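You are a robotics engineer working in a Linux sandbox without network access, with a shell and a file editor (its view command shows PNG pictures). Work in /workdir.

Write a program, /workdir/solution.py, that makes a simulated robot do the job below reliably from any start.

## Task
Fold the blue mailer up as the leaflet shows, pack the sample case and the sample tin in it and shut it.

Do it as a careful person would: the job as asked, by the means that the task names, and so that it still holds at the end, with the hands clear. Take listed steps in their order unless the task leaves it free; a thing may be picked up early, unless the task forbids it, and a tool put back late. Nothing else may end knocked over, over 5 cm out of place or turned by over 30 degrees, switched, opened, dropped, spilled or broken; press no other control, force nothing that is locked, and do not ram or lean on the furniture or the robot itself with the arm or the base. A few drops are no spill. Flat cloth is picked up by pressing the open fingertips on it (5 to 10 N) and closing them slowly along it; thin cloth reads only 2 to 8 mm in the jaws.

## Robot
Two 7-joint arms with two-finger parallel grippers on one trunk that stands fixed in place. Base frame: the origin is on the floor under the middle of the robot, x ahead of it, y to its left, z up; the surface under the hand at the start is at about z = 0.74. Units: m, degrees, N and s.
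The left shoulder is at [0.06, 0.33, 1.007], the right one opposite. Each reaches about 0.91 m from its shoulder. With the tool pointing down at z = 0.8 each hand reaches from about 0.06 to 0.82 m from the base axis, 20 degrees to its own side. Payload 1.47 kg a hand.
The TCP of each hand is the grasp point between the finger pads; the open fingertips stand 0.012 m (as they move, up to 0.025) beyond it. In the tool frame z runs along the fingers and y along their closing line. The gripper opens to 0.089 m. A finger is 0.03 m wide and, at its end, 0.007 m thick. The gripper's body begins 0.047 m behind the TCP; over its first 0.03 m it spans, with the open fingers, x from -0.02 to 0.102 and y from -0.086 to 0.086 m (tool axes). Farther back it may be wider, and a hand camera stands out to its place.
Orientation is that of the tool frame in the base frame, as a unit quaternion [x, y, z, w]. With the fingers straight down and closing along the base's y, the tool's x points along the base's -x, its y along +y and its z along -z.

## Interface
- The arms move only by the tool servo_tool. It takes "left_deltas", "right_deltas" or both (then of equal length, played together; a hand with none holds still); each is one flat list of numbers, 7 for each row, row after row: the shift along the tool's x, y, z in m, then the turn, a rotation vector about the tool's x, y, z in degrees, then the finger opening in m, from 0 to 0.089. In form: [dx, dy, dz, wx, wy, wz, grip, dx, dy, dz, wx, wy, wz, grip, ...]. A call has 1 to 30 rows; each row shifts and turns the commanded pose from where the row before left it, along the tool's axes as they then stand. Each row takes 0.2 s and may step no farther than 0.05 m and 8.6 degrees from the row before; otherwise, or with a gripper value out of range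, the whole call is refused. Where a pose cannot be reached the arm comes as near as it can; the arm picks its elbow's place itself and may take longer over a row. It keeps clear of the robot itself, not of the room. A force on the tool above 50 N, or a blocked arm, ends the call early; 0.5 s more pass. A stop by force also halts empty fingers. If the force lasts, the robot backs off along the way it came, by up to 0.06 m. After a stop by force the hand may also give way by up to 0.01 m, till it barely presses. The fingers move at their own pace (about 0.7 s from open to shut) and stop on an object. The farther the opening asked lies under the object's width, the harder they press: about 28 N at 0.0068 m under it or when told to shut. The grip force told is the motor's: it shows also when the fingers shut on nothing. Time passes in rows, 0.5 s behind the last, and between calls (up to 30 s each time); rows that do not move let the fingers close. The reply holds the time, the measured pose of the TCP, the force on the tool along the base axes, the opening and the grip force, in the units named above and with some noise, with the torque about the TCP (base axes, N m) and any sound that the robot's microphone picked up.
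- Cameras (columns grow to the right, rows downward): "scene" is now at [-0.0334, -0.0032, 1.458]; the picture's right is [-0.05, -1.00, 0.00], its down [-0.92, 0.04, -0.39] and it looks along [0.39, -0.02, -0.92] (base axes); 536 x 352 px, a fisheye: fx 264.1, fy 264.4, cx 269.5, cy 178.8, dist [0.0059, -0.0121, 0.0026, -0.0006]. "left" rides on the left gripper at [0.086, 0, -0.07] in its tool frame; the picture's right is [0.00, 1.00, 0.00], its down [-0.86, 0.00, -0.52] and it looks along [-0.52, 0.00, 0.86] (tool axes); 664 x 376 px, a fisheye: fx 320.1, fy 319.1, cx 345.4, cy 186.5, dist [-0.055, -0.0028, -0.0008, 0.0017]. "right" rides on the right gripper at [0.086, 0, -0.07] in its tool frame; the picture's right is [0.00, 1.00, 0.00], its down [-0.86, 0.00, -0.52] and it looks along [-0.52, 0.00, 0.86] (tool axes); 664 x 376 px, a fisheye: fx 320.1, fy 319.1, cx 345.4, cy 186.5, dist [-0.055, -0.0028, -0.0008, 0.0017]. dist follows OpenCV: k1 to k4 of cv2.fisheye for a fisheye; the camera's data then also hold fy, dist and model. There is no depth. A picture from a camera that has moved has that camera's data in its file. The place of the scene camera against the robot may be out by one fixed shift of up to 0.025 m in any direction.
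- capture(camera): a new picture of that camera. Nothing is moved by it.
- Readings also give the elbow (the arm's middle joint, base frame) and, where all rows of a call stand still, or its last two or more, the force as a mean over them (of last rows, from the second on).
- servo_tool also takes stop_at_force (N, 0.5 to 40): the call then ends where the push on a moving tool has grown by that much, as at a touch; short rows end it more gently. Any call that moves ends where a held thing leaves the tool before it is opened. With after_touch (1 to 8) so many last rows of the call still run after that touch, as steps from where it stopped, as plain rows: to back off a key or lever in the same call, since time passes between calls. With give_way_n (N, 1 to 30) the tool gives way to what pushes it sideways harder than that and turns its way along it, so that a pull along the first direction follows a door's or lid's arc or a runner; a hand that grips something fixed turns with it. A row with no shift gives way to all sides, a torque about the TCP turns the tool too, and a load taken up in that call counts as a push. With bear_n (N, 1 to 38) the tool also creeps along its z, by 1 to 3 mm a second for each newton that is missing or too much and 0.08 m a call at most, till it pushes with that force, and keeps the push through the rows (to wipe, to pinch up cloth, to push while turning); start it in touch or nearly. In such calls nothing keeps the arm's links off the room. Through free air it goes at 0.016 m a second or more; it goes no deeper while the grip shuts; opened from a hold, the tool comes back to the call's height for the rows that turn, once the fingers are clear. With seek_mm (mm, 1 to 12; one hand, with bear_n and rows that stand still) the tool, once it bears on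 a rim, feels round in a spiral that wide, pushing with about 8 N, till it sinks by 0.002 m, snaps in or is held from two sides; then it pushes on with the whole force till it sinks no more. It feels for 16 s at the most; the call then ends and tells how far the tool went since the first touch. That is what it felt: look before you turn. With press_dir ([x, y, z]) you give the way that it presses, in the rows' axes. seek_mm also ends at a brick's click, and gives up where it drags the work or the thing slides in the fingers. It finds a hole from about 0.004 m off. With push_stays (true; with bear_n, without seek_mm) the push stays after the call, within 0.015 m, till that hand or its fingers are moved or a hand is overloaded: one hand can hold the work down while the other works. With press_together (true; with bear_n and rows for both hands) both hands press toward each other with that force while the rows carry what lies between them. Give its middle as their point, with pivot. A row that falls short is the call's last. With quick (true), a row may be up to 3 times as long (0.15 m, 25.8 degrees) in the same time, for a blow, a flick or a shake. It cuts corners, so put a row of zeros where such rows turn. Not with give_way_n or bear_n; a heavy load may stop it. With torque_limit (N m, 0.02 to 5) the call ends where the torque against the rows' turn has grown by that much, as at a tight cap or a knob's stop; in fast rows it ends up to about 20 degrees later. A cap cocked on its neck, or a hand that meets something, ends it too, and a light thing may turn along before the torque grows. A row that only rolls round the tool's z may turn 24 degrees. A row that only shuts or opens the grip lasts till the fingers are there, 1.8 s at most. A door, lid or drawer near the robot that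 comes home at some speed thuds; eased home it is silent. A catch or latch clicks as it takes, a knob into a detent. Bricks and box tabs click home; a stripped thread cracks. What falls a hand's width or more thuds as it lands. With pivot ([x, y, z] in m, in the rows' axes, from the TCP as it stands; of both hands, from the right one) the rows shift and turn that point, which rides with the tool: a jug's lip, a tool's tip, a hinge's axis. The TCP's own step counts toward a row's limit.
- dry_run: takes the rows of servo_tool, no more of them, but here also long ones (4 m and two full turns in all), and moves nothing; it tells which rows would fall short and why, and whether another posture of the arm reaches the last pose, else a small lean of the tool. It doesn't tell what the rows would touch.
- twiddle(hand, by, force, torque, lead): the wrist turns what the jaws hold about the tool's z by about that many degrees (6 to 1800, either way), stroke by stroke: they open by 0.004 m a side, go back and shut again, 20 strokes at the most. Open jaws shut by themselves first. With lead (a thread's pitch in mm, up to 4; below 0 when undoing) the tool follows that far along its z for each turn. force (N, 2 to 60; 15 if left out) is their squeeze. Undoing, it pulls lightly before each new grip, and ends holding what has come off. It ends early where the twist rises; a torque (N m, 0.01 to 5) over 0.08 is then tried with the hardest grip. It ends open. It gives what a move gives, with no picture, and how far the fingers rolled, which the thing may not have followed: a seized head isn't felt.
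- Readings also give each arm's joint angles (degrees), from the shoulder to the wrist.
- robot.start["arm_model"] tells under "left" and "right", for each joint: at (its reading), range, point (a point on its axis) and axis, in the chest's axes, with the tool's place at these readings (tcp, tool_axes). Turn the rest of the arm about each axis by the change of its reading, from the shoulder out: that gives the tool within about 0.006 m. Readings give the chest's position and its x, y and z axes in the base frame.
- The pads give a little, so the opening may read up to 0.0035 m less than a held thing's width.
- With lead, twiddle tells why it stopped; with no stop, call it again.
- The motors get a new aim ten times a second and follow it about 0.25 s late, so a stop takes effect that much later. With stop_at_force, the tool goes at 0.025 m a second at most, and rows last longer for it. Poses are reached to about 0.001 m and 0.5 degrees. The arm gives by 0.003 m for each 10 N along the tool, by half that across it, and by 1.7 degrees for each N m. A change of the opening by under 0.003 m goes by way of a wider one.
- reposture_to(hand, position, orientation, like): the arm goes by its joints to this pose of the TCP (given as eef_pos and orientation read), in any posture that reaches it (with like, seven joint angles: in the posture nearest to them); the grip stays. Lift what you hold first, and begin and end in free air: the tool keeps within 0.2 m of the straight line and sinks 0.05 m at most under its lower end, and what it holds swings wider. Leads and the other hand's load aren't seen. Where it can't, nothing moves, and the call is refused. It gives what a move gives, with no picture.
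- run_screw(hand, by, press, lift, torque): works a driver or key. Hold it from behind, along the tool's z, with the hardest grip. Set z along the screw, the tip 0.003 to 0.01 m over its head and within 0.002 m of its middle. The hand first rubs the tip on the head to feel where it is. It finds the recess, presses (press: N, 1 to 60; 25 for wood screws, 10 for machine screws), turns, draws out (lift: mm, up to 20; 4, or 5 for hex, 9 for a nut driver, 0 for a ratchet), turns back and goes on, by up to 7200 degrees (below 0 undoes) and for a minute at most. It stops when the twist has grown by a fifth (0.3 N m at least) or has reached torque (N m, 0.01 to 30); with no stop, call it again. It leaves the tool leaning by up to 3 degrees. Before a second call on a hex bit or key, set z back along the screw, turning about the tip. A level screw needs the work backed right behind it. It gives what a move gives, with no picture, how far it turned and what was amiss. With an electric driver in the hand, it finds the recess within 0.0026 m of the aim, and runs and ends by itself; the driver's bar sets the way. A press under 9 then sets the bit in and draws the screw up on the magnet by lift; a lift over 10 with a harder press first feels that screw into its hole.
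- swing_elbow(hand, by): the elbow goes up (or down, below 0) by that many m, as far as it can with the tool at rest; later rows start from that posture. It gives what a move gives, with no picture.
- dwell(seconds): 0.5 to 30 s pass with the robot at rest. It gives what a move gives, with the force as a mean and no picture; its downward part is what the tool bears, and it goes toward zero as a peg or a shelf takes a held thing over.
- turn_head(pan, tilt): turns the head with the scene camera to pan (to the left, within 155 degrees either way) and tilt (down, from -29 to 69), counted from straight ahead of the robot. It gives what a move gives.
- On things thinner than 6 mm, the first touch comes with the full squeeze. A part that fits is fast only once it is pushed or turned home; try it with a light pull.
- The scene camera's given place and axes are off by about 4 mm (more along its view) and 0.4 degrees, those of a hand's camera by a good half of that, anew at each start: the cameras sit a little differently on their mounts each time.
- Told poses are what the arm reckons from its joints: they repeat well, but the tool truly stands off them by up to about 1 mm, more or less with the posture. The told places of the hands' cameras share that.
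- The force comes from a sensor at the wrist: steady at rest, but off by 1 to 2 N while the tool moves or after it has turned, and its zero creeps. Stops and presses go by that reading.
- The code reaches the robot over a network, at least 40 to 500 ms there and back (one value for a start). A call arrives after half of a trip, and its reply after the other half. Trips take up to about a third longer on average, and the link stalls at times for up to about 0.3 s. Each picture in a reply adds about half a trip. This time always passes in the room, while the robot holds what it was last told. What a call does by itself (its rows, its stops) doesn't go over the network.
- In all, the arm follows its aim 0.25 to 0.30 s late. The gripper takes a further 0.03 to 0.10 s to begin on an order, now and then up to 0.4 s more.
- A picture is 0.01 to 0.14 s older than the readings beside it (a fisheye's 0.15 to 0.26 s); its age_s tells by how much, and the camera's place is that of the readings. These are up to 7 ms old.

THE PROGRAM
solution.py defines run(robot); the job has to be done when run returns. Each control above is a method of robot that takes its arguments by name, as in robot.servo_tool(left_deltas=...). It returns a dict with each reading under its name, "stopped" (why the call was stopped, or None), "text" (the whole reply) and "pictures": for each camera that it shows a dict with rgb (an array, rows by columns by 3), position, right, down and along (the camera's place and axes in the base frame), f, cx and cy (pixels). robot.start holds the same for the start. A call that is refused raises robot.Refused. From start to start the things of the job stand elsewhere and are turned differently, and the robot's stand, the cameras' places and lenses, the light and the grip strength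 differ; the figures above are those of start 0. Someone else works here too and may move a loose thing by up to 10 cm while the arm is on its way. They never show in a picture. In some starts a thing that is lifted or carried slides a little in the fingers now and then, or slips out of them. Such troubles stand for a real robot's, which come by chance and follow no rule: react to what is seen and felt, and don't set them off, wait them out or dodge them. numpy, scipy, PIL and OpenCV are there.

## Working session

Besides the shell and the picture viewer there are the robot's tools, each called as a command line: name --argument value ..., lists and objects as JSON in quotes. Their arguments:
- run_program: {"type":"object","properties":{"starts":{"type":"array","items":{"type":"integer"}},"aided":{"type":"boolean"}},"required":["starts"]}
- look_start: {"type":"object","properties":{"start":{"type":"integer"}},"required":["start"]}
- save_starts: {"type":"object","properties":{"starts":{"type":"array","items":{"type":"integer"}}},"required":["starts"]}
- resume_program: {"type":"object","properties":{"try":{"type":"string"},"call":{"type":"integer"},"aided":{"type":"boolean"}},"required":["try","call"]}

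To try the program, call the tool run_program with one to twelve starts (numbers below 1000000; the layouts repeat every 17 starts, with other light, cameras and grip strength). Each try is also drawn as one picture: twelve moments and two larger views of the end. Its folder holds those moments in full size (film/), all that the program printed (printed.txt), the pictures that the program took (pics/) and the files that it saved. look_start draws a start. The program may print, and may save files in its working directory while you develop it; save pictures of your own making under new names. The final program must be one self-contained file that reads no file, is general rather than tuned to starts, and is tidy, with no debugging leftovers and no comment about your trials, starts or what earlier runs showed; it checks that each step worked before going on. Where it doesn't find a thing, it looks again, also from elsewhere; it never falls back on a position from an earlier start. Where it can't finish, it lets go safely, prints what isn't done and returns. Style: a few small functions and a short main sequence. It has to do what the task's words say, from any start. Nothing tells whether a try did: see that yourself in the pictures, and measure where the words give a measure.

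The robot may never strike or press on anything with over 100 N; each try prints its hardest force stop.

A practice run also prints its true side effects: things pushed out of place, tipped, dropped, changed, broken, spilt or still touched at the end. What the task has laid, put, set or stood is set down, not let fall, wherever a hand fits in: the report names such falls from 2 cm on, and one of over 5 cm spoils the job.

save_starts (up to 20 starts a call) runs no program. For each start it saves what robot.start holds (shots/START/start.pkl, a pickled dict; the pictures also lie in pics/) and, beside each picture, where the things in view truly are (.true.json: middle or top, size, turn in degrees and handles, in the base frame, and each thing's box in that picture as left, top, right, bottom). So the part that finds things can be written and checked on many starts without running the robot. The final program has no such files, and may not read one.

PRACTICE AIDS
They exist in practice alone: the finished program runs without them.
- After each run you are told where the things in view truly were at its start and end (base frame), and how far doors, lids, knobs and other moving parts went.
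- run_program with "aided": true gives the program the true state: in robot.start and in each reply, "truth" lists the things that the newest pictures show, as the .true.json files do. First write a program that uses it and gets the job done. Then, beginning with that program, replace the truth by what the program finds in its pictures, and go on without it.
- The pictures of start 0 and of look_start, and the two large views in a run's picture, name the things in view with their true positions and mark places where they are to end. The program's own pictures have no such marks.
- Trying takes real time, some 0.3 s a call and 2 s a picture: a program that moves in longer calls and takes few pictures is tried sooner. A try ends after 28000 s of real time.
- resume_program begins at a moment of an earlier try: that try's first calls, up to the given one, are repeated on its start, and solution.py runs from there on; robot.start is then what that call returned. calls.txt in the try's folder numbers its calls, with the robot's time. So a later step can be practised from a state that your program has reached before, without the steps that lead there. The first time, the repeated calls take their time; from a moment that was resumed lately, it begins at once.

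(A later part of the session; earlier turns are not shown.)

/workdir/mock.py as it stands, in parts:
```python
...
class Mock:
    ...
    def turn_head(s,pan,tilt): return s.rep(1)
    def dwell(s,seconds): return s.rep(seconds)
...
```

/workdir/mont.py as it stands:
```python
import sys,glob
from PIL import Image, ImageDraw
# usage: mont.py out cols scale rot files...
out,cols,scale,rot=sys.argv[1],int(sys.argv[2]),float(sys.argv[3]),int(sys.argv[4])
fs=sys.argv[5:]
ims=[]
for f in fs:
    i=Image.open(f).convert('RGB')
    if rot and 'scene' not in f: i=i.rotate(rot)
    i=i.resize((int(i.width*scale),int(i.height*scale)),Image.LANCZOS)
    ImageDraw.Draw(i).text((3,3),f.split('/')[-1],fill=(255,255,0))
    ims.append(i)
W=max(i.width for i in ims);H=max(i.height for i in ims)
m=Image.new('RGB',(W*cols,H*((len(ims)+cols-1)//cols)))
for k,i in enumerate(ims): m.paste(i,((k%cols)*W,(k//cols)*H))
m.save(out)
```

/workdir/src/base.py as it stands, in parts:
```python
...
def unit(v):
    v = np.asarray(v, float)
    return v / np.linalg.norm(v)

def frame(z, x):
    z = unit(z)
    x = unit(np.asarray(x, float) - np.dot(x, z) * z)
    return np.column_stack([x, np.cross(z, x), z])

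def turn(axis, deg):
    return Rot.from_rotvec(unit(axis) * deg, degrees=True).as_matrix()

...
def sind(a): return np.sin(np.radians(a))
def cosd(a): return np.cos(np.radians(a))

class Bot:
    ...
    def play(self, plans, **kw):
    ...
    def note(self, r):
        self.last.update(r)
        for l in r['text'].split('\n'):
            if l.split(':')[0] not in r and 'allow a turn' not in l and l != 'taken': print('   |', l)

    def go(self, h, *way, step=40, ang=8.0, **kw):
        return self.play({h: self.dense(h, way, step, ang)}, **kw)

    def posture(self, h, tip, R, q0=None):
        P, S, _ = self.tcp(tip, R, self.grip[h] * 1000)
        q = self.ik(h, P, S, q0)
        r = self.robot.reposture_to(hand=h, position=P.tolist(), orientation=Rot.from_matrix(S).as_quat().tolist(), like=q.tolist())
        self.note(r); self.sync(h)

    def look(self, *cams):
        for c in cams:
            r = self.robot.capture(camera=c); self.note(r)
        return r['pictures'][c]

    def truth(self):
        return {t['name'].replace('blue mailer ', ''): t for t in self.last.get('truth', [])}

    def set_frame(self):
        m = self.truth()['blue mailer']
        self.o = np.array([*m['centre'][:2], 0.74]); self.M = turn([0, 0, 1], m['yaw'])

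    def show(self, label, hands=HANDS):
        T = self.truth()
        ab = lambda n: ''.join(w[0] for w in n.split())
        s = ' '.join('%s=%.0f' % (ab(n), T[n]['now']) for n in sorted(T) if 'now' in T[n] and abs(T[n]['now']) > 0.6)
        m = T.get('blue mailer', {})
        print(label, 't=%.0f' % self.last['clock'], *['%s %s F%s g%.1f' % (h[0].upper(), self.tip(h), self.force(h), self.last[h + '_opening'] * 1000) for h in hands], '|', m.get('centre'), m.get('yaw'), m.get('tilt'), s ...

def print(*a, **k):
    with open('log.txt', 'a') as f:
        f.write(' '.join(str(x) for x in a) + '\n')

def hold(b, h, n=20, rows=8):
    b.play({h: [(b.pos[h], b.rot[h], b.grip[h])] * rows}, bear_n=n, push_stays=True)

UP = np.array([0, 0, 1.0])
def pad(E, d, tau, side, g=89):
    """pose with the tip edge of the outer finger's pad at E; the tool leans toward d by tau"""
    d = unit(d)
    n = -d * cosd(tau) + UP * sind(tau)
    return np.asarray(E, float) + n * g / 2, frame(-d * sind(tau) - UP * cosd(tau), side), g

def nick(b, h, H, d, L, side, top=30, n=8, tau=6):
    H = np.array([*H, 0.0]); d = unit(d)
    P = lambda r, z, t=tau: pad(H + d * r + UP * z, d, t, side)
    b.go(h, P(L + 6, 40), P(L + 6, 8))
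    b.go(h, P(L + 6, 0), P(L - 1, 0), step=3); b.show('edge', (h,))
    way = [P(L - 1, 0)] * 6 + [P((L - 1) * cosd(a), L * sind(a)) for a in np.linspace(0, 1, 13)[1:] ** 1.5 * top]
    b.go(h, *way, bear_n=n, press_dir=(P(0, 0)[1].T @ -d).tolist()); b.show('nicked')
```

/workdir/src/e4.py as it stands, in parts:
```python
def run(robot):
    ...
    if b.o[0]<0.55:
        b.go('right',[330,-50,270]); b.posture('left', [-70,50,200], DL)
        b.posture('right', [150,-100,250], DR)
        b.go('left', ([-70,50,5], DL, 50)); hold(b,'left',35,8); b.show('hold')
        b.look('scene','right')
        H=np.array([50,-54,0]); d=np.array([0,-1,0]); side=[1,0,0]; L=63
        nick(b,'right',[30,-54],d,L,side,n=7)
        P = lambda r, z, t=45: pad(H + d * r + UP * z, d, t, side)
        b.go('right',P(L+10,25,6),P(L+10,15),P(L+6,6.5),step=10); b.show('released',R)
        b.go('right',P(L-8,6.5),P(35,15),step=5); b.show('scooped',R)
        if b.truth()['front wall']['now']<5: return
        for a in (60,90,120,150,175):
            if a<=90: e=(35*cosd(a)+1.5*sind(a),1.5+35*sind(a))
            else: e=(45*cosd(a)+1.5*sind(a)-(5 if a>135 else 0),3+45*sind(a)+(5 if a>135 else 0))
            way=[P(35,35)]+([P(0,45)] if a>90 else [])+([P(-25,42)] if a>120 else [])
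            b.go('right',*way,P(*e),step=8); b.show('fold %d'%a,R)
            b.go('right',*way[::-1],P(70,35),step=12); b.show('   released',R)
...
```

run_program --starts '[0,8]' --aided true

```text
start 0: the program ran to its end; ended at 34 s after 16 calls; force stops 0; side effects: sample mailer is still touched; picture: runs/007_start0/film.png
truly, at the start (base frame, m): blue mailer middle [0.565, -0.143, 0.741], turned -103.0 degrees; sample case middle [0.688, -0.37, 0.749], turned -36.0 degrees; blue mailer inside top [0.569, -0.144, 0.743], turned -103.0 degrees; sample tin middle [0.654, 0.193, 0.749], turned 126.0 degrees; blue mailer right inner wall middle [0.522, -0.332, 0.741], turned to 0.0 degrees (shut 90.0, open 0.0); blue mailer right wall top middle [0.53, -0.299, 0.741], turned to 0.0 degrees (shut 90.0, open 0.0); blue mailer right outer wall middle [0.537, -0.265, 0.741], turned to -0.0 degrees (shut 90.0, open 0.0); blue mailer right back ear middle [0.622, -0.273, 0.741], turned to 0.0 degrees (shut 90.0, open 0.0); blue mailer right lid wing middle [0.707, -0.283, 0.741], turned to 0.0 degrees (shut 90.0, open 0.0); blue mailer right front ear middle [0.458, -0.235, 0.741], turned to -0.0 degrees (shut 90.0, open 0.0); blue mailer back wall middle [0.649, -0.162, 0.741], turned to -0.0 degrees (shut 90.0, open 0.0); blue mailer lid middle [0.73, -0.181, 0.741], turned to -0.0 degrees (shut 90.0, open 0.0); blue mailer front wall middle [0.482, -0.124, 0.741], turned to 0.0 degrees (shut 90.0, open 0.0); blue mailer tuck flap middle [0.809, -0.198, 0.741], turned to -0.0 degrees (shut 90.0, open 0.0); blue mailer left back ear middle [0.672, -0.051, 0.741], turned to 0.0 degrees (shut 90.0, open 0.0); blue mailer left outer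 wall middle [0.593, -0.021, 0.741], turned to -0.0 degrees (shut 90.0, open 0.0)
truly, at the end (base frame, m): blue mailer middle [0.566, -0.145, 0.741], turned -103.0 degrees; sample case middle [0.688, -0.37, 0.749], turned -36.0 degrees; blue mailer inside top [0.57, -0.145, 0.743], turned -103.0 degrees; sample tin middle [0.654, 0.193, 0.749], turned 126.0 degrees; blue mailer right inner wall middle [0.523, -0.334, 0.743], turned to -1.6 degrees (shut 90.0, open 0.0); blue mailer right wall top middle [0.531, -0.3, 0.742], turned to 3.4 degrees (shut 90.0, open 0.0); blue mailer back wall middle [0.65, -0.164, 0.742], turned to 0.0 degrees (shut 90.0, open 0.0); blue mailer front wall middle [0.483, -0.126, 0.742], turned to 0.1 degrees (shut 90.0, open 0.0); blue mailer right outer wall middle [0.539, -0.267, 0.741], turned to 0.0 degrees (shut 90.0, open 0.0); blue mailer left outer wall middle [0.594, -0.023, 0.742], turned to 0.0 degrees (shut 90.0, open 0.0); blue mailer right back ear middle [0.623, -0.274, 0.742], turned to 0.0 degrees (shut 90.0, open 0.0); blue mailer left back ear middle [0.674, -0.052, 0.742], turned to 0.0 degrees (shut 90.0, open 0.0); blue mailer right front ear middle [0.459, -0.237, 0.742], turned to 0.0 degrees (shut 90.0, open 0.0); blue mailer left front ear middle [0.51, -0.015, 0.742], turned to 0.0 degrees (shut 90.0, open 0.0); blue mailer left wall top middle [0.602, 0.011, 0.742], turned to -0.0 degrees (shut 90.0, open 0.0); blue mailer lid middle [0.732, -0.182, 0.742], turned to -0.0 degrees (shut 90.0, open 0.0)
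truly, parts that move: blue mailer right inner wall turns from 90 (shut) to 0 (open) degrees: 0 at the start, -1.6 to 15 on the way, -1.6 at the end; blue mailer right wall top turns from 90 (shut) to 0 (open) degrees: 0 at the start, 0 to 20.7 on the way, 3.4 at the end; blue mailer right outer wall turns from 90 (shut) to 0 (open) degrees: -0 at the start, -0 to 8.5 on the way, 0 at the end; blue mailer right back ear turns from 90 (shut) to 0 (open) degrees: 0 at the start, 0 to 0 on the way, 0 at the end; blue mailer right lid wing turns from 90 (shut) to 0 (open) degrees: 0 at the start, 0 to 0 on the way, 0 at the end; blue mailer right front ear turns from 90 (shut) to 0 (open) degrees: -0 at the start, -0 to -0 on the way, 0 at the end; blue mailer back wall turns from 90 (shut) to 0 (open) degrees: -0 at the start, -0 to -0 on the way, 0 at the end; blue mailer lid turns from 90 (shut) to 0 (open) degrees: -0 at the start, -0 to -0 on the way, -0 at the end

start 8: the program ran to its end; ended at 35 s after 13 calls; force stops 0; side effects: sample mailer is still touched; sample mailer back is still touched; picture: runs/007_start8/film.png
truly, at the start (base frame, m): blue mailer middle [0.517, -0.091, 0.741], turned -92.0 degrees; sample case middle [0.544, -0.394, 0.749], turned -86.0 degrees; blue mailer inside top [0.521, -0.091, 0.743], turned -92.0 degrees; sample tin middle [0.657, 0.201, 0.749], turned -97.0 degrees; blue mailer right front ear middle [0.429, -0.201, 0.741], turned to -0.0 degrees (shut 90.0, open 0.0); blue mailer right inner wall middle [0.51, -0.285, 0.741], turned to 0.0 degrees (shut 90.0, open 0.0); blue mailer right wall top middle [0.511, -0.25, 0.741], turned to 0.0 degrees (shut 90.0, open 0.0); blue mailer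 right outer wall middle [0.512, -0.215, 0.741], turned to -0.0 degrees (shut 90.0, open 0.0); blue mailer front wall middle [0.432, -0.087, 0.741], turned to 0.0 degrees (shut 90.0, open 0.0); blue mailer right back ear middle [0.597, -0.208, 0.741], turned to 0.0 degrees (shut 90.0, open 0.0); blue mailer back wall middle [0.603, -0.094, 0.741], turned to -0.0 degrees (shut 90.0, open 0.0)
truly, at the end (base frame, m): blue mailer middle [0.52, -0.092, 0.741], turned -92.0 degrees; blue mailer inside top [0.524, -0.092, 0.743], turned -92.0 degrees; sample tin middle [0.657, 0.201, 0.749], turned -97.0 degrees; blue mailer left back ear middle [0.608, 0.018, 0.741], turned to 0.1 degrees (shut 90.0, open 0.0); blue mailer front wall middle [0.434, -0.089, 0.742], turned to -0.0 degrees (shut 90.0, open 0.0); blue mailer left outer wall middle [0.525, 0.033, 0.742], turned to 0.1 degrees (shut 90.0, open 0.0); blue mailer back wall middle [0.605, -0.096, 0.741], turned to 0.0 degrees (shut 90.0, open 0.0); blue mailer right front ear middle [0.431, -0.202, 0.742], turned to -0.0 degrees (shut 90.0, open 0.0); blue mailer left wall top middle [0.526, 0.067, 0.742], turned to -0.0 degrees (shut 90.0, open 0.0); blue mailer right outer wall middle [0.514, -0.217, 0.742], turned to 0.0 degrees (shut 90.0, open 0.0); blue mailer left lid wing middle [0.694, 0.006, 0.742], turned to 0.0 degrees (shut 90.0, open 0.0); blue mailer left inner wall middle [0.528, 0.102, 0.742], turned to -0.0 degrees (shut 90.0, open 0.0); blue mailer lid middle [0.689, -0.1, 0.742], turned to -0.0 degrees (shut 90.0, open 0.0); blue mailer right wall top middle [0.513, -0.252, 0.742], turned to -0.0 degrees (shut 90.0, open 0.0); blue mailer left front ear middle [0.44, 0.025, 0.742], turned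 to 0.0 degrees (shut 90.0, open 0.0); blue mailer right inner wall middle [0.511, -0.286, 0.742], turned to -0.0 degrees (shut 90.0, open 0.0)
truly, parts that move: blue mailer right front ear turns from 90 (shut) to 0 (open) degrees: -0 at the start, -0 to -0 on the way, -0 at the end; blue mailer right inner wall turns from 90 (shut) to 0 (open) degrees: 0 at the start, 0 to 0 on the way, -0 at the end; blue mailer right wall top turns from 90 (shut) to 0 (open) degrees: 0 at the start, 0 to 0 on the way, -0 at the end; blue mailer right outer wall turns from 90 (shut) to 0 (open) degrees: -0 at the start, -0 to -0 on the way, 0 at the end; blue mailer front wall turns from 90 (shut) to 0 (open) degrees: 0 at the start, 0 to 0 on the way, -0 at the end; blue mailer right back ear turns from 90 (shut) to 0 (open) degrees: 0 at the start, 0 to 0 on the way, 0 at the end; blue mailer back wall turns from 90 (shut) to 0 (open) degrees: -0 at the start, -0 to -0 on the way, 0 at the end; blue mailer right lid wing turns from 90 (shut) to 0 (open) degrees: 0 at the start, 0 to 0 on the way, 0 at the end
```

```bash
cd /workdir; F=""; for R in $(ls -d runs/* | tail -2); do cat $R/log.txt; F="$F $(ls $R/pics/*.png | tail -n +6)"; done; python3 mont.py v/a.png 2 0.9 180 $F
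```

```text
f [145.8 126.1 109.5]
hold t=12 L [0.2 3.5 1.3] F[-8.6 -9.9 34. ] g86.0 R [199.5  -0.5 250.3] F[-2.4 -1.2 -0.2] g88.7 | [0.566, -0.144, 0.741] -103.0 0 
edge t=18 R [180.3   0.2   5.3] F[ 0.6 -1.5  1.7] g88.7 | [0.566, -0.144, 0.741] -103.0 0 
nicked t=22 L [0.5 3.8 1.3] F[-7.9 -9.6 33.9] g85.2 R [161.2   0.2  60.6] F[ 1.3 -1.7  1.4] g88.7 | [0.566, -0.144, 0.741] -103.0 0 riw=15 row=8 rwt=21
released t=26 R [195.5  -0.5  37.9] F[-2.3 -1.3  0.1] g88.7 | [0.566, -0.144, 0.741] -103.0 0 riw=-2 rwt=3
scooped t=29 R [160.   -0.4  51.4] F[-1.8 -1.5  0.3] g88.7 | [0.566, -0.144, 0.741] -103.0 0 riw=-2 rwt=3
up t=31 R [128.8  -0.3  92.1] F[-2.3 -1.3  0.2] g88.7 | [0.566, -0.144, 0.741] -103.0 0 riw=-2 rwt=3
released t=34 R [199.8   0.   61.4] F[-2.1 -1.4  0.4] g88.7 | [0.566, -0.145, 0.741] -103.0 0 riw=-2 rwt=3
f [132.3 110.4  87.3]
hold t=17 L [-67.8  51.8   2.4] F[-6.  -9.4 34.7] g53.6 R [ 149.8 -100.9  250.6] F[-0.1 -0.  -0.4] g88.8 | [0.518, -0.091, 0.741] -92.0 0 
edge t=23 R [ 30.  -70.8   5.8] F[ 0.  -0.2  0.1] g88.8 | [0.519, -0.092, 0.741] -92.0 0 
nicked t=27 L [-66.8  52.4   2.4] F[-4.3 -7.7 34.2] g52.8 R [ 30.5 -25.1  36.8] F[-0.1  0.3 -0.2] g88.8 | [0.519, -0.092, 0.741] -92.0 0 
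released t=32 R [ 49.8 -91.2  37.6] F[ 0.3  0.3 -0.1] g88.8 | [0.519, -0.092, 0.741] -92.0 0 
scooped t=35 R [ 49.7 -58.5  46. ] F[-0.1  0.4 -0.5] g88.8 | [0.52, -0.092, 0.741] -92.0 0 
```

```bash
cd /workdir && python3 - <<'EOF'
s=open('src/base.py').read()
s=s.replace("b.go(h, P(L + 6, 0), P(L - 1, 0), step=3)","b.go(h, P(L + 6, -3), P(L - 4, -3), step=3)")
s=s.replace("[P(L - 1, 0)] * 6 + [P((L - 1) * cosd(a), L * sind(a))","[P(L - 4, -3)] * 6 + [P((L - 4) * cosd(a), L * sind(a) - 2)")
open('src/base.py','w').write(s)
s=open('src/e4.py').read()
s=s.replace("n=7)","n=9,top=42)").replace("P(L+10,25,6)","P(L+10,30,6)")
open('src/e4.py','w').write(s)
EOF
cat src/base.py src/e4.py > solution.py; python3 mock.py 8
```

```text
MOCK call 12 right short 0.002 [120.  51. -76. 165. -19. -28. 174.]
mock ok 8 29 calls 89 s
```

run_program --starts '[8]' --aided true

```text
start 8: the program ran to its end; ended at 35 s after 13 calls; force stops 0; side effects: sample mailer is still touched; sample mailer back is still touched; picture: runs/008_start8/film.png
truly, at the start (base frame, m): blue mailer middle [0.517, -0.091, 0.741], turned -92.0 degrees; sample case middle [0.544, -0.394, 0.749], turned -86.0 degrees; blue mailer inside top [0.521, -0.091, 0.743], turned -92.0 degrees; sample tin middle [0.657, 0.201, 0.749], turned -97.0 degrees; blue mailer right front ear middle [0.429, -0.201, 0.741], turned to -0.0 degrees (shut 90.0, open 0.0); blue mailer right inner wall middle [0.51, -0.285, 0.741], turned to 0.0 degrees (shut 90.0, open 0.0); blue mailer right wall top middle [0.511, -0.25, 0.741], turned to 0.0 degrees (shut 90.0, open 0.0); blue mailer right outer wall middle [0.512, -0.215, 0.741], turned to -0.0 degrees (shut 90.0, open 0.0); blue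 mailer front wall middle [0.432, -0.087, 0.741], turned to 0.0 degrees (shut 90.0, open 0.0); blue mailer right back ear middle [0.597, -0.208, 0.741], turned to 0.0 degrees (shut 90.0, open 0.0); blue mailer back wall middle [0.603, -0.094, 0.741], turned to -0.0 degrees (shut 90.0, open 0.0)
truly, at the end (base frame, m): blue mailer middle [0.523, -0.094, 0.741], turned -92.0 degrees; blue mailer inside top [0.527, -0.094, 0.743], turned -92.0 degrees; sample tin middle [0.657, 0.201, 0.749], turned -97.0 degrees; blue mailer left back ear middle [0.61, 0.017, 0.741], turned to 0.1 degrees (shut 90.0, open 0.0); blue mailer front wall middle [0.438, -0.092, 0.742], turned to -0.0 degrees (shut 90.0, open 0.0); blue mailer left outer wall middle [0.527, 0.031, 0.742], turned to 0.1 degrees (shut 90.0, open 0.0); blue mailer back wall middle [0.609, -0.097, 0.741], turned to 0.0 degrees (shut 90.0, open 0.0); blue mailer right front ear middle [0.436, -0.206, 0.742], turned to -0.0 degrees (shut 90.0, open 0.0); blue mailer left wall top middle [0.528, 0.065, 0.742], turned to -0.0 degrees (shut 90.0, open 0.0); blue mailer right outer wall middle [0.519, -0.219, 0.742], turned to -0.0 degrees (shut 90.0, open 0.0); blue mailer left lid wing middle [0.696, 0.006, 0.742], turned to 0.0 degrees (shut 90.0, open 0.0); blue mailer left inner wall middle [0.529, 0.1, 0.742], turned to -0.0 degrees (shut 90.0, open 0.0); blue mailer lid middle [0.692, -0.099, 0.742], turned to 0.1 degrees (shut 90.0, open 0.0); blue mailer left front ear middle [0.442, 0.022, 0.742], turned to 0.0 degrees (shut 90.0, open 0.0); blue mailer right wall top middle [0.518, -0.254, 0.742], turned to -0.0 degrees (shut 90.0, open 0.0); blue mailer right inner wall middle [0.517, -0.288, 0.742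], turned to -0.0 degrees (shut 90.0, open 0.0)
truly, parts that move: blue mailer right front ear turns from 90 (shut) to 0 (open) degrees: -0 at the start, -0 to -0 on the way, -0 at the end; blue mailer right inner wall turns from 90 (shut) to 0 (open) degrees: 0 at the start, 0 to 0 on the way, -0 at the end; blue mailer right wall top turns from 90 (shut) to 0 (open) degrees: 0 at the start, 0 to 0 on the way, -0 at the end; blue mailer right outer wall turns from 90 (shut) to 0 (open) degrees: -0 at the start, -0 to 0.1 on the way, -0 at the end; blue mailer front wall turns from 90 (shut) to 0 (open) degrees: 0 at the start, 0 to 0.1 on the way, -0 at the end; blue mailer right back ear turns from 90 (shut) to 0 (open) degrees: 0 at the start, 0 to 0 on the way, 0 at the end; blue mailer back wall turns from 90 (shut) to 0 (open) degrees: -0 at the start, -0 to -0 on the way, 0 at the end; blue mailer right lid wing turns from 90 (shut) to 0 (open) degrees: 0 at the start, 0 to 0 on the way, 0 at the end
```

```bash
cd /workdir; F=""; for R in $(ls -d runs/* | tail -1); do cat $R/log.txt; F="$F $(ls $R/pics/*.png | tail -n +6)"; done; python3 mont.py v/a.png 2 0.9 180 $F
```

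```text
f [132.3 110.4  87.3]
hold t=17 L [-67.4  52.2   2.4] F[-5.8 -8.4 35.3] g53.1 R [ 149.6 -100.8  250.9] F[-0.4  0.1 -0.6] g88.8 | [0.519, -0.092, 0.741] -92.0 0 
edge t=23 R [ 28.  -70.9   4.4] F[ 0.8 -4.4  7.1] g89.3 | [0.519, -0.092, 0.741] -92.0 0 
nicked t=28 L [-65.9  54.8   2.5] F[-2.7 -5.5 34.3] g53.6 R [ 29.3 -34.2  45.6] F[ 0.1  0.3 -0.2] g88.8 | [0.523, -0.094, 0.741] -92.0 0 
released t=32 R [ 49.9 -91.5  37.6] F[0.1 0.1 0. ] g88.8 | [0.523, -0.094, 0.741] -92.0 0 
scooped t=35 R [ 49.9 -57.6  46.2] F[ 0.1  0.5 -0.3] g88.8 | [0.523, -0.094, 0.741] -92.0 0 Traceback (most recent call last):
  File "/workdir/mont.py", line 13, in <module>
    W=max(i.width for i in ims);H=max(i.height for i in ims)
ValueError: max() iterable argument is empty
```

```bash
cd /workdir && python3 - <<'EOF'
s=open('src/base.py').read()
s=s.replace("""        self.o = np.array([*m['centre'][:2], 0.74]); self.M = turn([0, 0, 1], m['yaw'])
""","""        T = self.truth(); A = [(0, 0)]; B = [m['centre'][:2]]
        for n, uv in {'front wall': (0, -54), 'back wall': (0, 54), 'right outer wall': (93.2, 0), 'left outer wall': (-93.2, 0), 'lid': (0, 117.1), 'tuck flap': (0, 221.7),
                      'right wall top': (156.3, 0), 'left wall top': (-156.3, 0), 'right inner wall': (163.2, 0), 'left inner wall': (-163.2, 0),
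                      'right front ear': (90, -86.1), 'left front ear': (-90, -86.1), 'right back ear': (90, 86.1), 'left back ear': (-90, 86.1)}.items():
            if n in T and T[n]['pivot'][2] < 0.7435: A.append(uv); B.append(T[n]['pivot'][:2])
        A = np.array(A) @ [1, 1j] / 1000; B = np.array(B) @ [1, 1j]
        a = np.angle(np.sum((B - B.mean()) * np.conj(A - A.mean())) + 0.003 * np.exp(1j * np.radians(m['yaw'])))
        o = B.mean() - A.mean() * np.exp(1j * a)
        self.o = np.array([o.real, o.imag, 0.74]); self.M = turn([0, 0, 1], np.degrees(a))
""")
s=s.replace("""    b.play({h: [(b.pos[h], b.rot[h], b.grip[h])] * rows}, bear_n=n, push_stays=True)""","""    sh = np.array([0.06, 0.33 if h == 'left' else -0.33, b.pos[h][2]])
    d = unit(0.4 * unit(sh - b.pos[h]) - [0, 0, 1])
    b.play({h: [(b.pos[h], b.rot[h], b.grip[h])] * rows}, bear_n=n, push_stays=True, press_dir=(b.rot[h].T @ d).tolist())""")
open('src/base.py','w').write(s)
EOF
cat > src/e5.py <<'EOF'
def run(robot):
    b = Bot(robot); b.set_frame()
    robot.turn_head(pan=-10, tilt=50)
    DL = frame([0,0,-1],[-1,0,0]); DR = frame([0,0,-1],[1,0,0])
    R=('right',)
    b.go('right',[330,-50,270])
    if b.o[0]>0.5:
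        b.posture('left', [-45,0,200], DL); b.posture('right', [150,-100,250], DR)
        b.go('left', ([-45,0,5], DL, 80)); hold(b,'left',35,8); b.show('hold')
        b.look('right')
        d=np.array([0,-1,0])
        side=frame([0,0,-1],[0,-1,0]); side2=frame([0,0,-1],[1,-1,0])
        for name,P in (('outer', lambda r,z:([45,-54-r-7,z],DR,0)),
                       ('pad3', lambda r,z:pad([45,-54-r,z],d,3,[1,0,0])),
                       ('corner', lambda r,z:([50,-54-r-15.5,z],side2,0)),
                       ('padcorner', lambda r,z:pad([55,-54-r-10.6,z],[-1,-1,0],3,[1,-1,0]))):
            b.set_frame()
            b.go('right',P(70,25),P(70,6)); b.show(name,R)
            b.go('right',P(70,-2),P(55,-2),step=3); b.show(' edge',R)
            b.go('right',P(55,2),step=2); b.show(' 2',R)
            b.go('right',P(55,6),step=2); b.show(' 6',R)
            b.go('right',P(54,13),step=2); b.show(' 13',R)
            b.go('right',P(70,13),step=8); b.show(' off',R)
    else:
        b.posture('left', [-20,-50,200], DL); b.posture('right', [190,-80,250], frame([0,0,-1],[0,1,0]))
        b.go('left', ([-20,-50,5], DL, 80)); hold(b,'left',35,8); b.show('hold')
        b.look('right'); b.set_frame()
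        L=49.5
        H=np.array([90,-80,0]); d=np.array([1,0,0]); side=[0,1,0]
        P = lambda r, z, t=45: pad(H + d * r + UP * z, d, t, side)
        b.go('right',P(L+6,40,3),P(L+6,6,3)); b.go('right',P(L+6,-2,3),P(L-5,-2,3),step=3); b.show('edge',R)
        b.go('right', *[P(L*cosd(a)-5,L*sind(a)-1,3) for a in np.arange(3,43,3)]); b.show('arc',R)
        b.go('right',P(L+10,30,6),P(L+10,15),P(L+6,6),step=10); b.show('released',R)
        b.go('right',P(L-12,6),P(25,15),step=5); b.show('scooped',R)
        if b.truth()['right front ear']['now']<5: return
        for a in (60,90,120,150,175):
            if a<=90: e=(30*cosd(a)+1.5*sind(a),1.5+30*sind(a))
            else: e=(32*cosd(a)+1.5*sind(a)-(5 if a>135 else 0),3+32*sind(a)+(5 if a>135 else 0))
            way=[P(28,28)]+([P(0,32)] if a>90 else [])+([P(-18,30)] if a>120 else [])
            b.go('right',*way,P(*e),step=8); b.show('fold %d'%a,R)
            b.go('right',*way[::-1],P(55,20),step=12); b.show('   released',R)
        b.go('right',*way,P(*e),step=8); b.show('fold %d'%a,R)
        b.note(robot.dwell(seconds=15)); b.show('dwell',R)
        b.go('right',*way[::-1],P(55,20),step=12); b.show('   released',R)
        b.note(robot.dwell(seconds=8)); b.show('dwell')
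EOF
cat src/base.py src/e5.py > solution.py; python3 mock.py 8 11
```

```text
mock ok 8 31 calls 53 s
mock ok 11 26 calls 82 s
```

run_program --starts '[8,11]' --aided true

```text
start 8: the program ran to its end; ended at 60 s after 31 calls; force stops 1, the hardest at 50 N; side effects: sample mailer is still touched; picture: runs/009_start8/film.png
truly, at the start (base frame, m): blue mailer middle [0.517, -0.091, 0.741], turned -92.0 degrees; sample case middle [0.544, -0.394, 0.749], turned -86.0 degrees; blue mailer inside top [0.521, -0.091, 0.743], turned -92.0 degrees; sample tin middle [0.657, 0.201, 0.749], turned -97.0 degrees; blue mailer right front ear middle [0.429, -0.201, 0.741], turned to -0.0 degrees (shut 90.0, open 0.0); blue mailer right inner wall middle [0.51, -0.285, 0.741], turned to 0.0 degrees (shut 90.0, open 0.0); blue mailer right wall top middle [0.511, -0.25, 0.741], turned to 0.0 degrees (shut 90.0, open 0.0); blue mailer right outer wall middle [0.512, -0.215, 0.741], turned to -0.0 degrees (shut 90.0, open 0.0); blue mailer front wall middle [0.432, -0.087, 0.741], turned to 0.0 degrees (shut 90.0, open 0.0); blue mailer right back ear middle [0.597, -0.208, 0.741], turned to 0.0 degrees (shut 90.0, open 0.0); blue mailer back wall middle [0.603, -0.094, 0.741], turned to -0.0 degrees (shut 90.0, open 0.0)
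truly, at the end (base frame, m): blue mailer middle [0.533, -0.089, 0.741], turned -87.0 degrees; sample case middle [0.544, -0.394, 0.749], turned -86.0 degrees; blue mailer inside top [0.537, -0.089, 0.743], turned -87.0 degrees; sample tin middle [0.657, 0.201, 0.749], turned -97.0 degrees; blue mailer right front ear middle [0.454, -0.206, 0.742], turned to 0.0 degrees (shut 90.0, open 0.0); blue mailer left outer wall middle [0.528, 0.036, 0.742], turned to 0.0 degrees (shut 90.0, open 0.0); blue mailer front wall middle [0.448, -0.092, 0.742], turned to 0.5 degrees (shut 90.0, open 0.0); blue mailer left front ear middle [0.444, 0.021, 0.742], turned to 0.0 degrees (shut 90.0, open 0.0); blue mailer back wall middle [0.619, -0.085, 0.742], turned to 0.0 degrees (shut 90.0, open 0.0); blue mailer left wall top middle [0.526, 0.071, 0.742], turned to -0.0 degrees (shut 90.0, open 0.0); blue mailer left back ear middle [0.612, 0.029, 0.742], turned to 0.0 degrees (shut 90.0, open 0.0); blue mailer right outer wall middle [0.539, -0.214, 0.742], turned to 0.0 degrees (shut 90.0, open 0.0); blue mailer right wall top middle [0.54, -0.248, 0.742], turned to -0.1 degrees (shut 90.0, open 0.0); blue mailer left inner wall middle [0.525, 0.105, 0.742], turned to -0.0 degrees (shut 90.0, open 0.0); blue mailer right inner wall middle [0.542, -0.283, 0.742], turned to -0.0 degrees (shut 90.0, open 0.0); blue mailer right back ear middle [0.622, -0.199, 0.742], turned to 0.0 degrees (shut 90.0, open 0.0)
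truly, parts that move: blue mailer right front ear turns from 90 (shut) to 0 (open) degrees: -0 at the start, -0 to -0 on the way, 0 at the end; blue mailer right inner wall turns from 90 (shut) to 0 (open) degrees: 0 at the start, 0 to 0 on the way, -0 at the end; blue mailer right wall top turns from 90 (shut) to 0 (open) degrees: 0 at the start, -0.1 to 0 on the way, -0.1 at the end; blue mailer right outer wall turns from 90 (shut) to 0 (open) degrees: -0 at the start, -0 to 0.3 on the way, 0 at the end; blue mailer front wall turns from 90 (shut) to 0 (open) degrees: 0 at the start, 0 to 4 on the way, 0.5 at the end; blue mailer right back ear turns from 90 (shut) to 0 (open) degrees: 0 at the start, 0 to 0 on the way, 0 at the end; blue mailer back wall turns from 90 (shut) to 0 (open) degrees: -0 at the start, -0 to -0 on the way, 0 at the end; blue mailer right lid wing turns from 90 (shut) to 0 (open) degrees: 0 at the start, 0 to 0 on the way, 0 at the end

start 11: the program ran to its end; ended at 85 s after 26 calls; force stops 1, the hardest at 50 N; side effects: none; picture: runs/009_start11/film.png
truly, at the start (base frame, m): blue mailer middle [0.451, -0.105, 0.741], turned -95.0 degrees; sample case middle [0.595, -0.343, 0.749], turned 97.0 degrees; blue mailer inside top [0.455, -0.105, 0.743], turned -95.0 degrees; sample tin middle [0.409, 0.274, 0.749], turned -132.0 degrees; blue mailer left inner wall middle [0.467, 0.088, 0.741], turned to 0.0 degrees (shut 90.0, open 0.0); blue mailer left wall top middle [0.464, 0.054, 0.741], turned to 0.0 degrees (shut 90.0, open 0.0); blue mailer left outer wall middle [0.461, 0.02, 0.741], turned to -0.0 degrees (shut 90.0, open 0.0); blue mailer right outer wall middle [0.441, -0.23, 0.741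], turned to -0.0 degrees (shut 90.0, open 0.0); blue mailer right front ear middle [0.358, -0.211, 0.741], turned to -0.0 degrees (shut 90.0, open 0.0); blue mailer left front ear middle [0.377, 0.015, 0.741], turned to -0.0 degrees (shut 90.0, open 0.0); blue mailer right wall top middle [0.438, -0.264, 0.741], turned to 0.0 degrees (shut 90.0, open 0.0); blue mailer right inner wall middle [0.435, -0.298, 0.741], turned to 0.0 degrees (shut 90.0, open 0.0); blue mailer left back ear middle [0.544, 0.001, 0.741], turned to 0.0 degrees (shut 90.0, open 0.0); blue mailer right back ear middle [0.526, -0.225, 0.741], turned to 0.0 degrees (shut 90.0, open 0.0); blue mailer front wall middle [0.366, -0.098, 0.741], turned to 0.0 degrees (shut 90.0, open 0.0); blue mailer back wall middle [0.537, -0.112, 0.741], turned to -0.0 degrees (shut 90.0, open 0.0)
truly, at the end (base frame, m): blue mailer middle [0.454, -0.094, 0.742], turned -96.0 degrees; sample case middle [0.595, -0.343, 0.749], turned 97.0 degrees; blue mailer inside top [0.458, -0.095, 0.743], turned -96.0 degrees; sample tin middle [0.409, 0.274, 0.749], turned -132.0 degrees; blue mailer front wall middle [0.369, -0.085, 0.742], turned to 0.0 degrees (shut 90.0, open 0.0); blue mailer right front ear middle [0.358, -0.196, 0.751], turned to 23.4 degrees (shut 90.0, open 0.0); blue mailer left front ear middle [0.383, 0.028, 0.742], turned to 0.1 degrees (shut 90.0, open 0.0); blue mailer right outer wall middle [0.44, -0.218, 0.742], turned to 0.1 degrees (shut 90.0, open 0.0); blue mailer left outer wall middle [0.468, 0.03, 0.742], turned to 0.0 degrees (shut 90.0, open 0.0); blue mailer back wall middle [0.539, -0.104, 0.742], turned to -0.0 degrees (shut 90.0, open 0.0); blue mailer right wall top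 middle [0.436, -0.253, 0.742], turned to -0.1 degrees (shut 90.0, open 0.0); blue mailer left wall top middle [0.472, 0.065, 0.742], turned to -0.0 degrees (shut 90.0, open 0.0); blue mailer right inner wall middle [0.432, -0.287, 0.742], turned to -0.1 degrees (shut 90.0, open 0.0); blue mailer left back ear middle [0.55, 0.009, 0.742], turned to 0.0 degrees (shut 90.0, open 0.0); blue mailer right back ear middle [0.525, -0.217, 0.742], turned to 0.0 degrees (shut 90.0, open 0.0); blue mailer left inner wall middle [0.476, 0.099, 0.742], turned to -0.0 degrees (shut 90.0, open 0.0)
truly, parts that move: blue mailer left inner wall turns from 90 (shut) to 0 (open) degrees: 0 at the start, 0 to 0 on the way, -0 at the end; blue mailer left wall top turns from 90 (shut) to 0 (open) degrees: 0 at the start, 0 to 0 on the way, -0 at the end; blue mailer left outer wall turns from 90 (shut) to 0 (open) degrees: -0 at the start, -0 to 0.4 on the way, 0 at the end; blue mailer right outer wall turns from 90 (shut) to 0 (open) degrees: -0 at the start, -0 to 0.4 on the way, 0.1 at the end; blue mailer right front ear turns from 90 (shut) to 0 (open) degrees: -0 at the start, -0 to 57.3 on the way, 23.4 at the end; blue mailer left front ear turns from 90 (shut) to 0 (open) degrees: -0 at the start, -0 to 0.1 on the way, 0.1 at the end; blue mailer right wall top turns from 90 (shut) to 0 (open) degrees: 0 at the start, -0.1 to 0 on the way, -0.1 at the end; blue mailer right inner wall turns from 90 (shut) to 0 (open) degrees: 0 at the start, -0.1 to 0 on the way, -0.1 at the end
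```

```bash
cd /workdir; for R in $(ls -d runs/* | tail -2); do cat $R/log.txt; done
```

```text
hold t=20 L [-19.6 -51.4   1.9] F[-1.4 -4.5 38.9] g85.7 R [189.6 -80.1 250.8] F[ 0.2 -0.3 -0.3] g88.7 | [0.451, -0.105, 0.741] -95.0 0 
edge t=24 R [ 94.8 -80.2   2.6] F[13.9  2.4  3.9] g89.1 | [0.451, -0.105, 0.741] -95.0 0 
arc t=27 R [ 85.9 -80.4  29.6] F[ 0.1 -0.3 -0.2] g88.7 | [0.451, -0.104, 0.741] -95.0 0 rfe=10
released t=30 R [114.3 -80.4  37.3] F[-0.1 -0.1 -0.3] g88.7 | [0.451, -0.104, 0.741] -95.0 0 rfe=10
scooped t=32 R [ 83.3 -80.3  46.6] F[ 1.6 -0.6 -0.5] g88.7 | [0.451, -0.104, 0.741] -95.0 0 rfe=36
fold 60 t=33 R [ 75.5 -80.3  59. ] F[ 1.7  0.2 -0.4] g88.7 | [0.451, -0.104, 0.741] -95.0 0 rfe=57
   released t=35 R [113.5 -80.4  51.2] F[-0.1 -0.3 -0.4] g88.7 | [0.451, -0.105, 0.741] -95.0 0 rfe=26
fold 90 t=37 R [ 60.9 -80.3  62.6] F[ 1.9  0.3 -1.4] g88.7 | [0.454, -0.098, 0.741] -96.0 0 rfe=26
   released t=39 R [113.8 -80.8  51.5] F[ 0.1 -0.2 -0.1] g88.7 | [0.454, -0.098, 0.741] -96.0 0 rfe=23
fold 120 t=42 R [ 46.  -79.8  62.4] F[ 6.5 -0.3  0.6] g87.7 | [0.454, -0.098, 0.741] -96.0 0 rfe=23
   released t=44 R [113.5 -80.6  52.3] F[-0.1 -0.3 -0.4] g88.7 | [0.454, -0.098, 0.741] -96.0 0 rfe=23
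fold 150 t=47 R [ 32.4 -77.7  58.5] F[16.5 -0.3  5.8] g86.4 | [0.454, -0.095, 0.741] -96.0 0 rfe=23
   released t=50 R [113.5 -81.   52.4] F[ 0.  -0.5  0. ] g88.7 | [0.453, -0.097, 0.741] -96.0 0 rfe=23
fold 175 t=53 R [ 53.1 -80.6  62.7] F[ 1.8  0.2 -1.1] g89.1 | [0.453, -0.097, 0.742] -96.0 0 rfe=23
   released t=56 R [113.3 -79.2  52. ] F[ 0.  -0.3 -0.1] g88.7 | [0.453, -0.097, 0.742] -96.0 0 rfe=23
fold 175 t=60 R [ 27.9 -75.9  46.8] F[17.7  0.5  6.7] g88.7 | [0.454, -0.094, 0.741] -97.0 0 rfe=23
dwell t=75 R [ 28.  -76.   46.5] F[17.2  0.3  5.9] g88.7 | [0.454, -0.094, 0.741] -97.0 0 rfe=23
   released t=76 R [ 34.7 -79.6  49.5] F[ 1.9 -0.1 -1.3] g88.7 | [0.454, -0.094, 0.742] -96.0 0 rfe=23
dwell t=85 L [-25.3 -47.9   6.7] F[-3.2 -1.5  2. ] g79.9 R [ 34.5 -78.3  49.5] F[ 3.9  0.4 -1.8] g88.4 | [0.454, -0.094, 0.742] -96.0 0 rfe=23
hold t=16 L [-45.6  -1.    1.8] F[ 1.8 -1.8 37.2] g85.1 R [ 149.7 -100.7  250.2] F[-0.2 -0.1 -0.4] g88.8 | [0.518, -0.091, 0.741] -92.0 0 
outer t=20 R [  44.8 -131.8    5.9] F[ 0.3  0.1 -0.3] g0.0 | [0.518, -0.091, 0.741] -92.0 0 
 edge t=22 R [  44.7 -122.5    0. ] F[  1.4 -12.2  10.6] g0.0 | [0.518, -0.091, 0.741] -92.0 0 
 2 t=24 R [  45.6 -121.1    0. ] F[ 0.3 -0.4 -0.2] g0.0 | [0.519, -0.091, 0.741] -92.0 0 
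 6 t=25 R [  45.1 -116.9    5.5] F[ 0.2  0.  -0.2] g0.0 | [0.52, -0.091, 0.741] -92.0 0 
 13 t=28 R [  43.9 -116.3   12.4] F[ 0.2  0.1 -0.3] g0.0 | [0.521, -0.091, 0.741] -92.0 0 
 off t=29 R [  44.2 -132.2   13.2] F[-0.   0.2 -0.1] g0.0 | [0.521, -0.091, 0.741] -92.0 0 
pad3 t=31 R [ 44.5 -80.3   7.6] F[ 0.   0.  -0.3] g88.8 | [0.521, -0.091, 0.741] -92.0 0 
 edge t=34 R [ 44.1 -68.5   2.1] F[ 0.3 -6.7  7.4] g89.3 | [0.524, -0.091, 0.741] -91.0 0 
 2 t=35 R [ 44.7 -67.2   2.8] F[ 1.  -2.2 -0.7] g88.8 | [0.525, -0.091, 0.741] -90.0 0 
 6 t=36 R [ 44.7 -66.9   6. ] F[ 0.5 -2.5 -1.2] g88.8 | [0.525, -0.091, 0.741] -90.0 0 fw=3
 13 t=38 R [ 44.1 -64.1  14.6] F[ 0.1 -0.2 -0.5] g88.8 | [0.526, -0.091, 0.741] -90.0 0 fw=1
 off t=39 R [ 44.2 -81.   14.8] F[-0.4  0.4  0. ] g88.8 | [0.526, -0.091, 0.741] -90.0 0 fw=1
corner t=42 R [  49.  -140.7    4.8] F[0.3 0.  0.5] g0.0 | [0.526, -0.091, 0.741] -90.0 0 fw=1
 edge t=44 R [  48.9 -128.7    0. ] F[-0.5 -9.5 10.2] g0.0 | [0.528, -0.09, 0.741] -90.0 0 
 2 t=45 R [  50.2 -127.1    0.2] F[-0.4 -3.1  0.1] g0.0 | [0.529, -0.09, 0.741] -89.0 0 
 6 t=47 R [  50.2 -126.6    4.2] F[ 0.4 -2.5 -1.4] g0.0 | [0.529, -0.09, 0.741] -89.0 0 fw=4
 13 t=48 R [  49.4 -124.1   12.4] F[-0.1 -0.   0.2] g0.0 | [0.529, -0.09, 0.741] -89.0 0 fw=1
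 off t=50 R [  49.2 -140.3   12. ] F[-0.1 -0.1 -0.1] g0.0 | [0.529, -0.09, 0.741] -89.0 0 fw=1
padcorner t=52 R [  85.5 -104.4    7.1] F[ 0.1 -0.6 -0.3] g88.8 | [0.529, -0.09, 0.741] -89.0 0 fw=1
 edge t=54 R [ 85.2 -93.1   1.7] F[ 1.  -8.8  8.7] g89.3 | [0.531, -0.089, 0.741] -88.0 0 
 2 t=55 R [ 85.7 -91.6   2.3] F[ 0.6 -5.4  1.8] g88.8 | [0.532, -0.089, 0.741] -88.0 0 fw=1
 6 t=57 R [ 86.5 -91.3   5.4] F[ 0.7 -3.3 -1.3] g88.8 | [0.533, -0.089, 0.741] -88.0 0 fw=4
 13 t=58 R [ 86.  -87.9  13.9] F[-0.1 -0.1  0. ] g88.8 | [0.533, -0.089, 0.741] -87.0 0 
 off t=60 R [  86.1 -104.2   14.1] F[ 0.   0.  -0.2] g88.8 | [0.533, -0.089, 0.741] -87.0 0 
```

```bash
cd /workdir && python3 - <<'EOF'
s=open('src/base.py').read()
s=s.replace("        self.last.update(r)\n","        self.last.update(r)\n        if r.get('stopped'): print('   ! stopped', r['stopped'])\n")
open('src/base.py','w').write(s)
EOF
cat > src/e6.py <<'EOF'
def run(robot):
    b = Bot(robot); b.set_frame()
    robot.turn_head(pan=-10, tilt=50)
    DL = frame([0,0,-1],[-1,0,0]); DR = frame([0,0,-1],[1,0,0])
    R=('right',)
    b.go('right',[330,-50,270])
    if b.o[0]>0.5:
        b.posture('left', [-100,0,130], DL); b.posture('right', [250,0,250], DR)
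        S=frame([-cosd(31),0,-sind(31)],[0,0,-1])
        b.go('right',([120,0,250],S,89))
        b.look('right')
        b.go('left',([-100,0,130],DL,0)); b.look('right')
        b.go('left',([-100,0,130],frame([0,0,-1],[0,1,0]),0)); b.look('right')
        b.go('left',([-100,0,130],frame([0,0,-1],[1,0,0]),0)); b.look('right')
        b.go('left',([70,0,190],frame([1,0,0],[0,0,1]),0),); b.look('right')
    else:
        b.posture('left', [-80,-50,200], DL); b.posture('right', [190,-80,250], frame([0,0,-1],[0,1,0]))
        b.go('left', ([-80,-50,5], DL, 80)); hold(b,'left',25,8); b.show('hold')
        b.look('right'); b.set_frame()
        L=49.5
        H=np.array([90,-80,0]); d=np.array([1,0,0]); side=[0,1,0]
        P = lambda r, z, t=45: pad(H + d * r + UP * z, d, t, side)
        b.go('right',P(L+6,40,3),P(L+6,6,3)); b.go('right',P(L+6,-2,3),P(L-5,-2,3),step=3); b.show('edge',R)
        b.go('right', *[P(L*cosd(a)-5,L*sind(a)-1,3) for a in np.arange(3,43,3)]); b.show('arc',R)
        b.go('right',P(L+10,30,6),P(L+10,15),P(L+6,6),step=10); b.show('released',R)
        b.go('right',P(L-12,6),P(25,15),P(15,27),step=5); b.show('scooped',R)
        b.go('right',P(55,20),step=12); b.show('   released',R)
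        if b.truth()['right front ear']['now']<5: return
        P = lambda r, z, t=45: pad(H + d * (r+5) + UP * (z-3), d, t, side,0)
        b.go('right',P(55,14))
        for a in (90,120,150,175):
            e=(32*cosd(a)+1.5*sind(a)-(5 if a>135 else 0),3+32*sind(a)+(9 if a>135 else 0))
            way=[P(35,14),P(20,25)]+([P(0,32)] if a>90 else [])+([P(-20,32)] if a>120 else [])
            b.go('right',*way,P(*e),step=10); b.show('fold %d'%a,R)
            b.go('right',*way[::-1],P(55,14),step=15); b.show('   released',R)
        b.go('right',*way,P(*e),step=10); b.show('fold %d'%a,R)
        b.note(robot.dwell(seconds=10)); b.show('dwell',R)
        b.go('right',*way[::-1],P(55,14),step=15); b.show('   released',R)
        b.note(robot.dwell(seconds=6)); b.show('dwell')
EOF
sed -i "/70,0,190/d" src/e6.py
cat src/base.py src/e6.py > solution.py; python3 mock.py 8 11
```

```text
mock ok 8 12 calls 22 s
mock ok 11 26 calls 74 s
```

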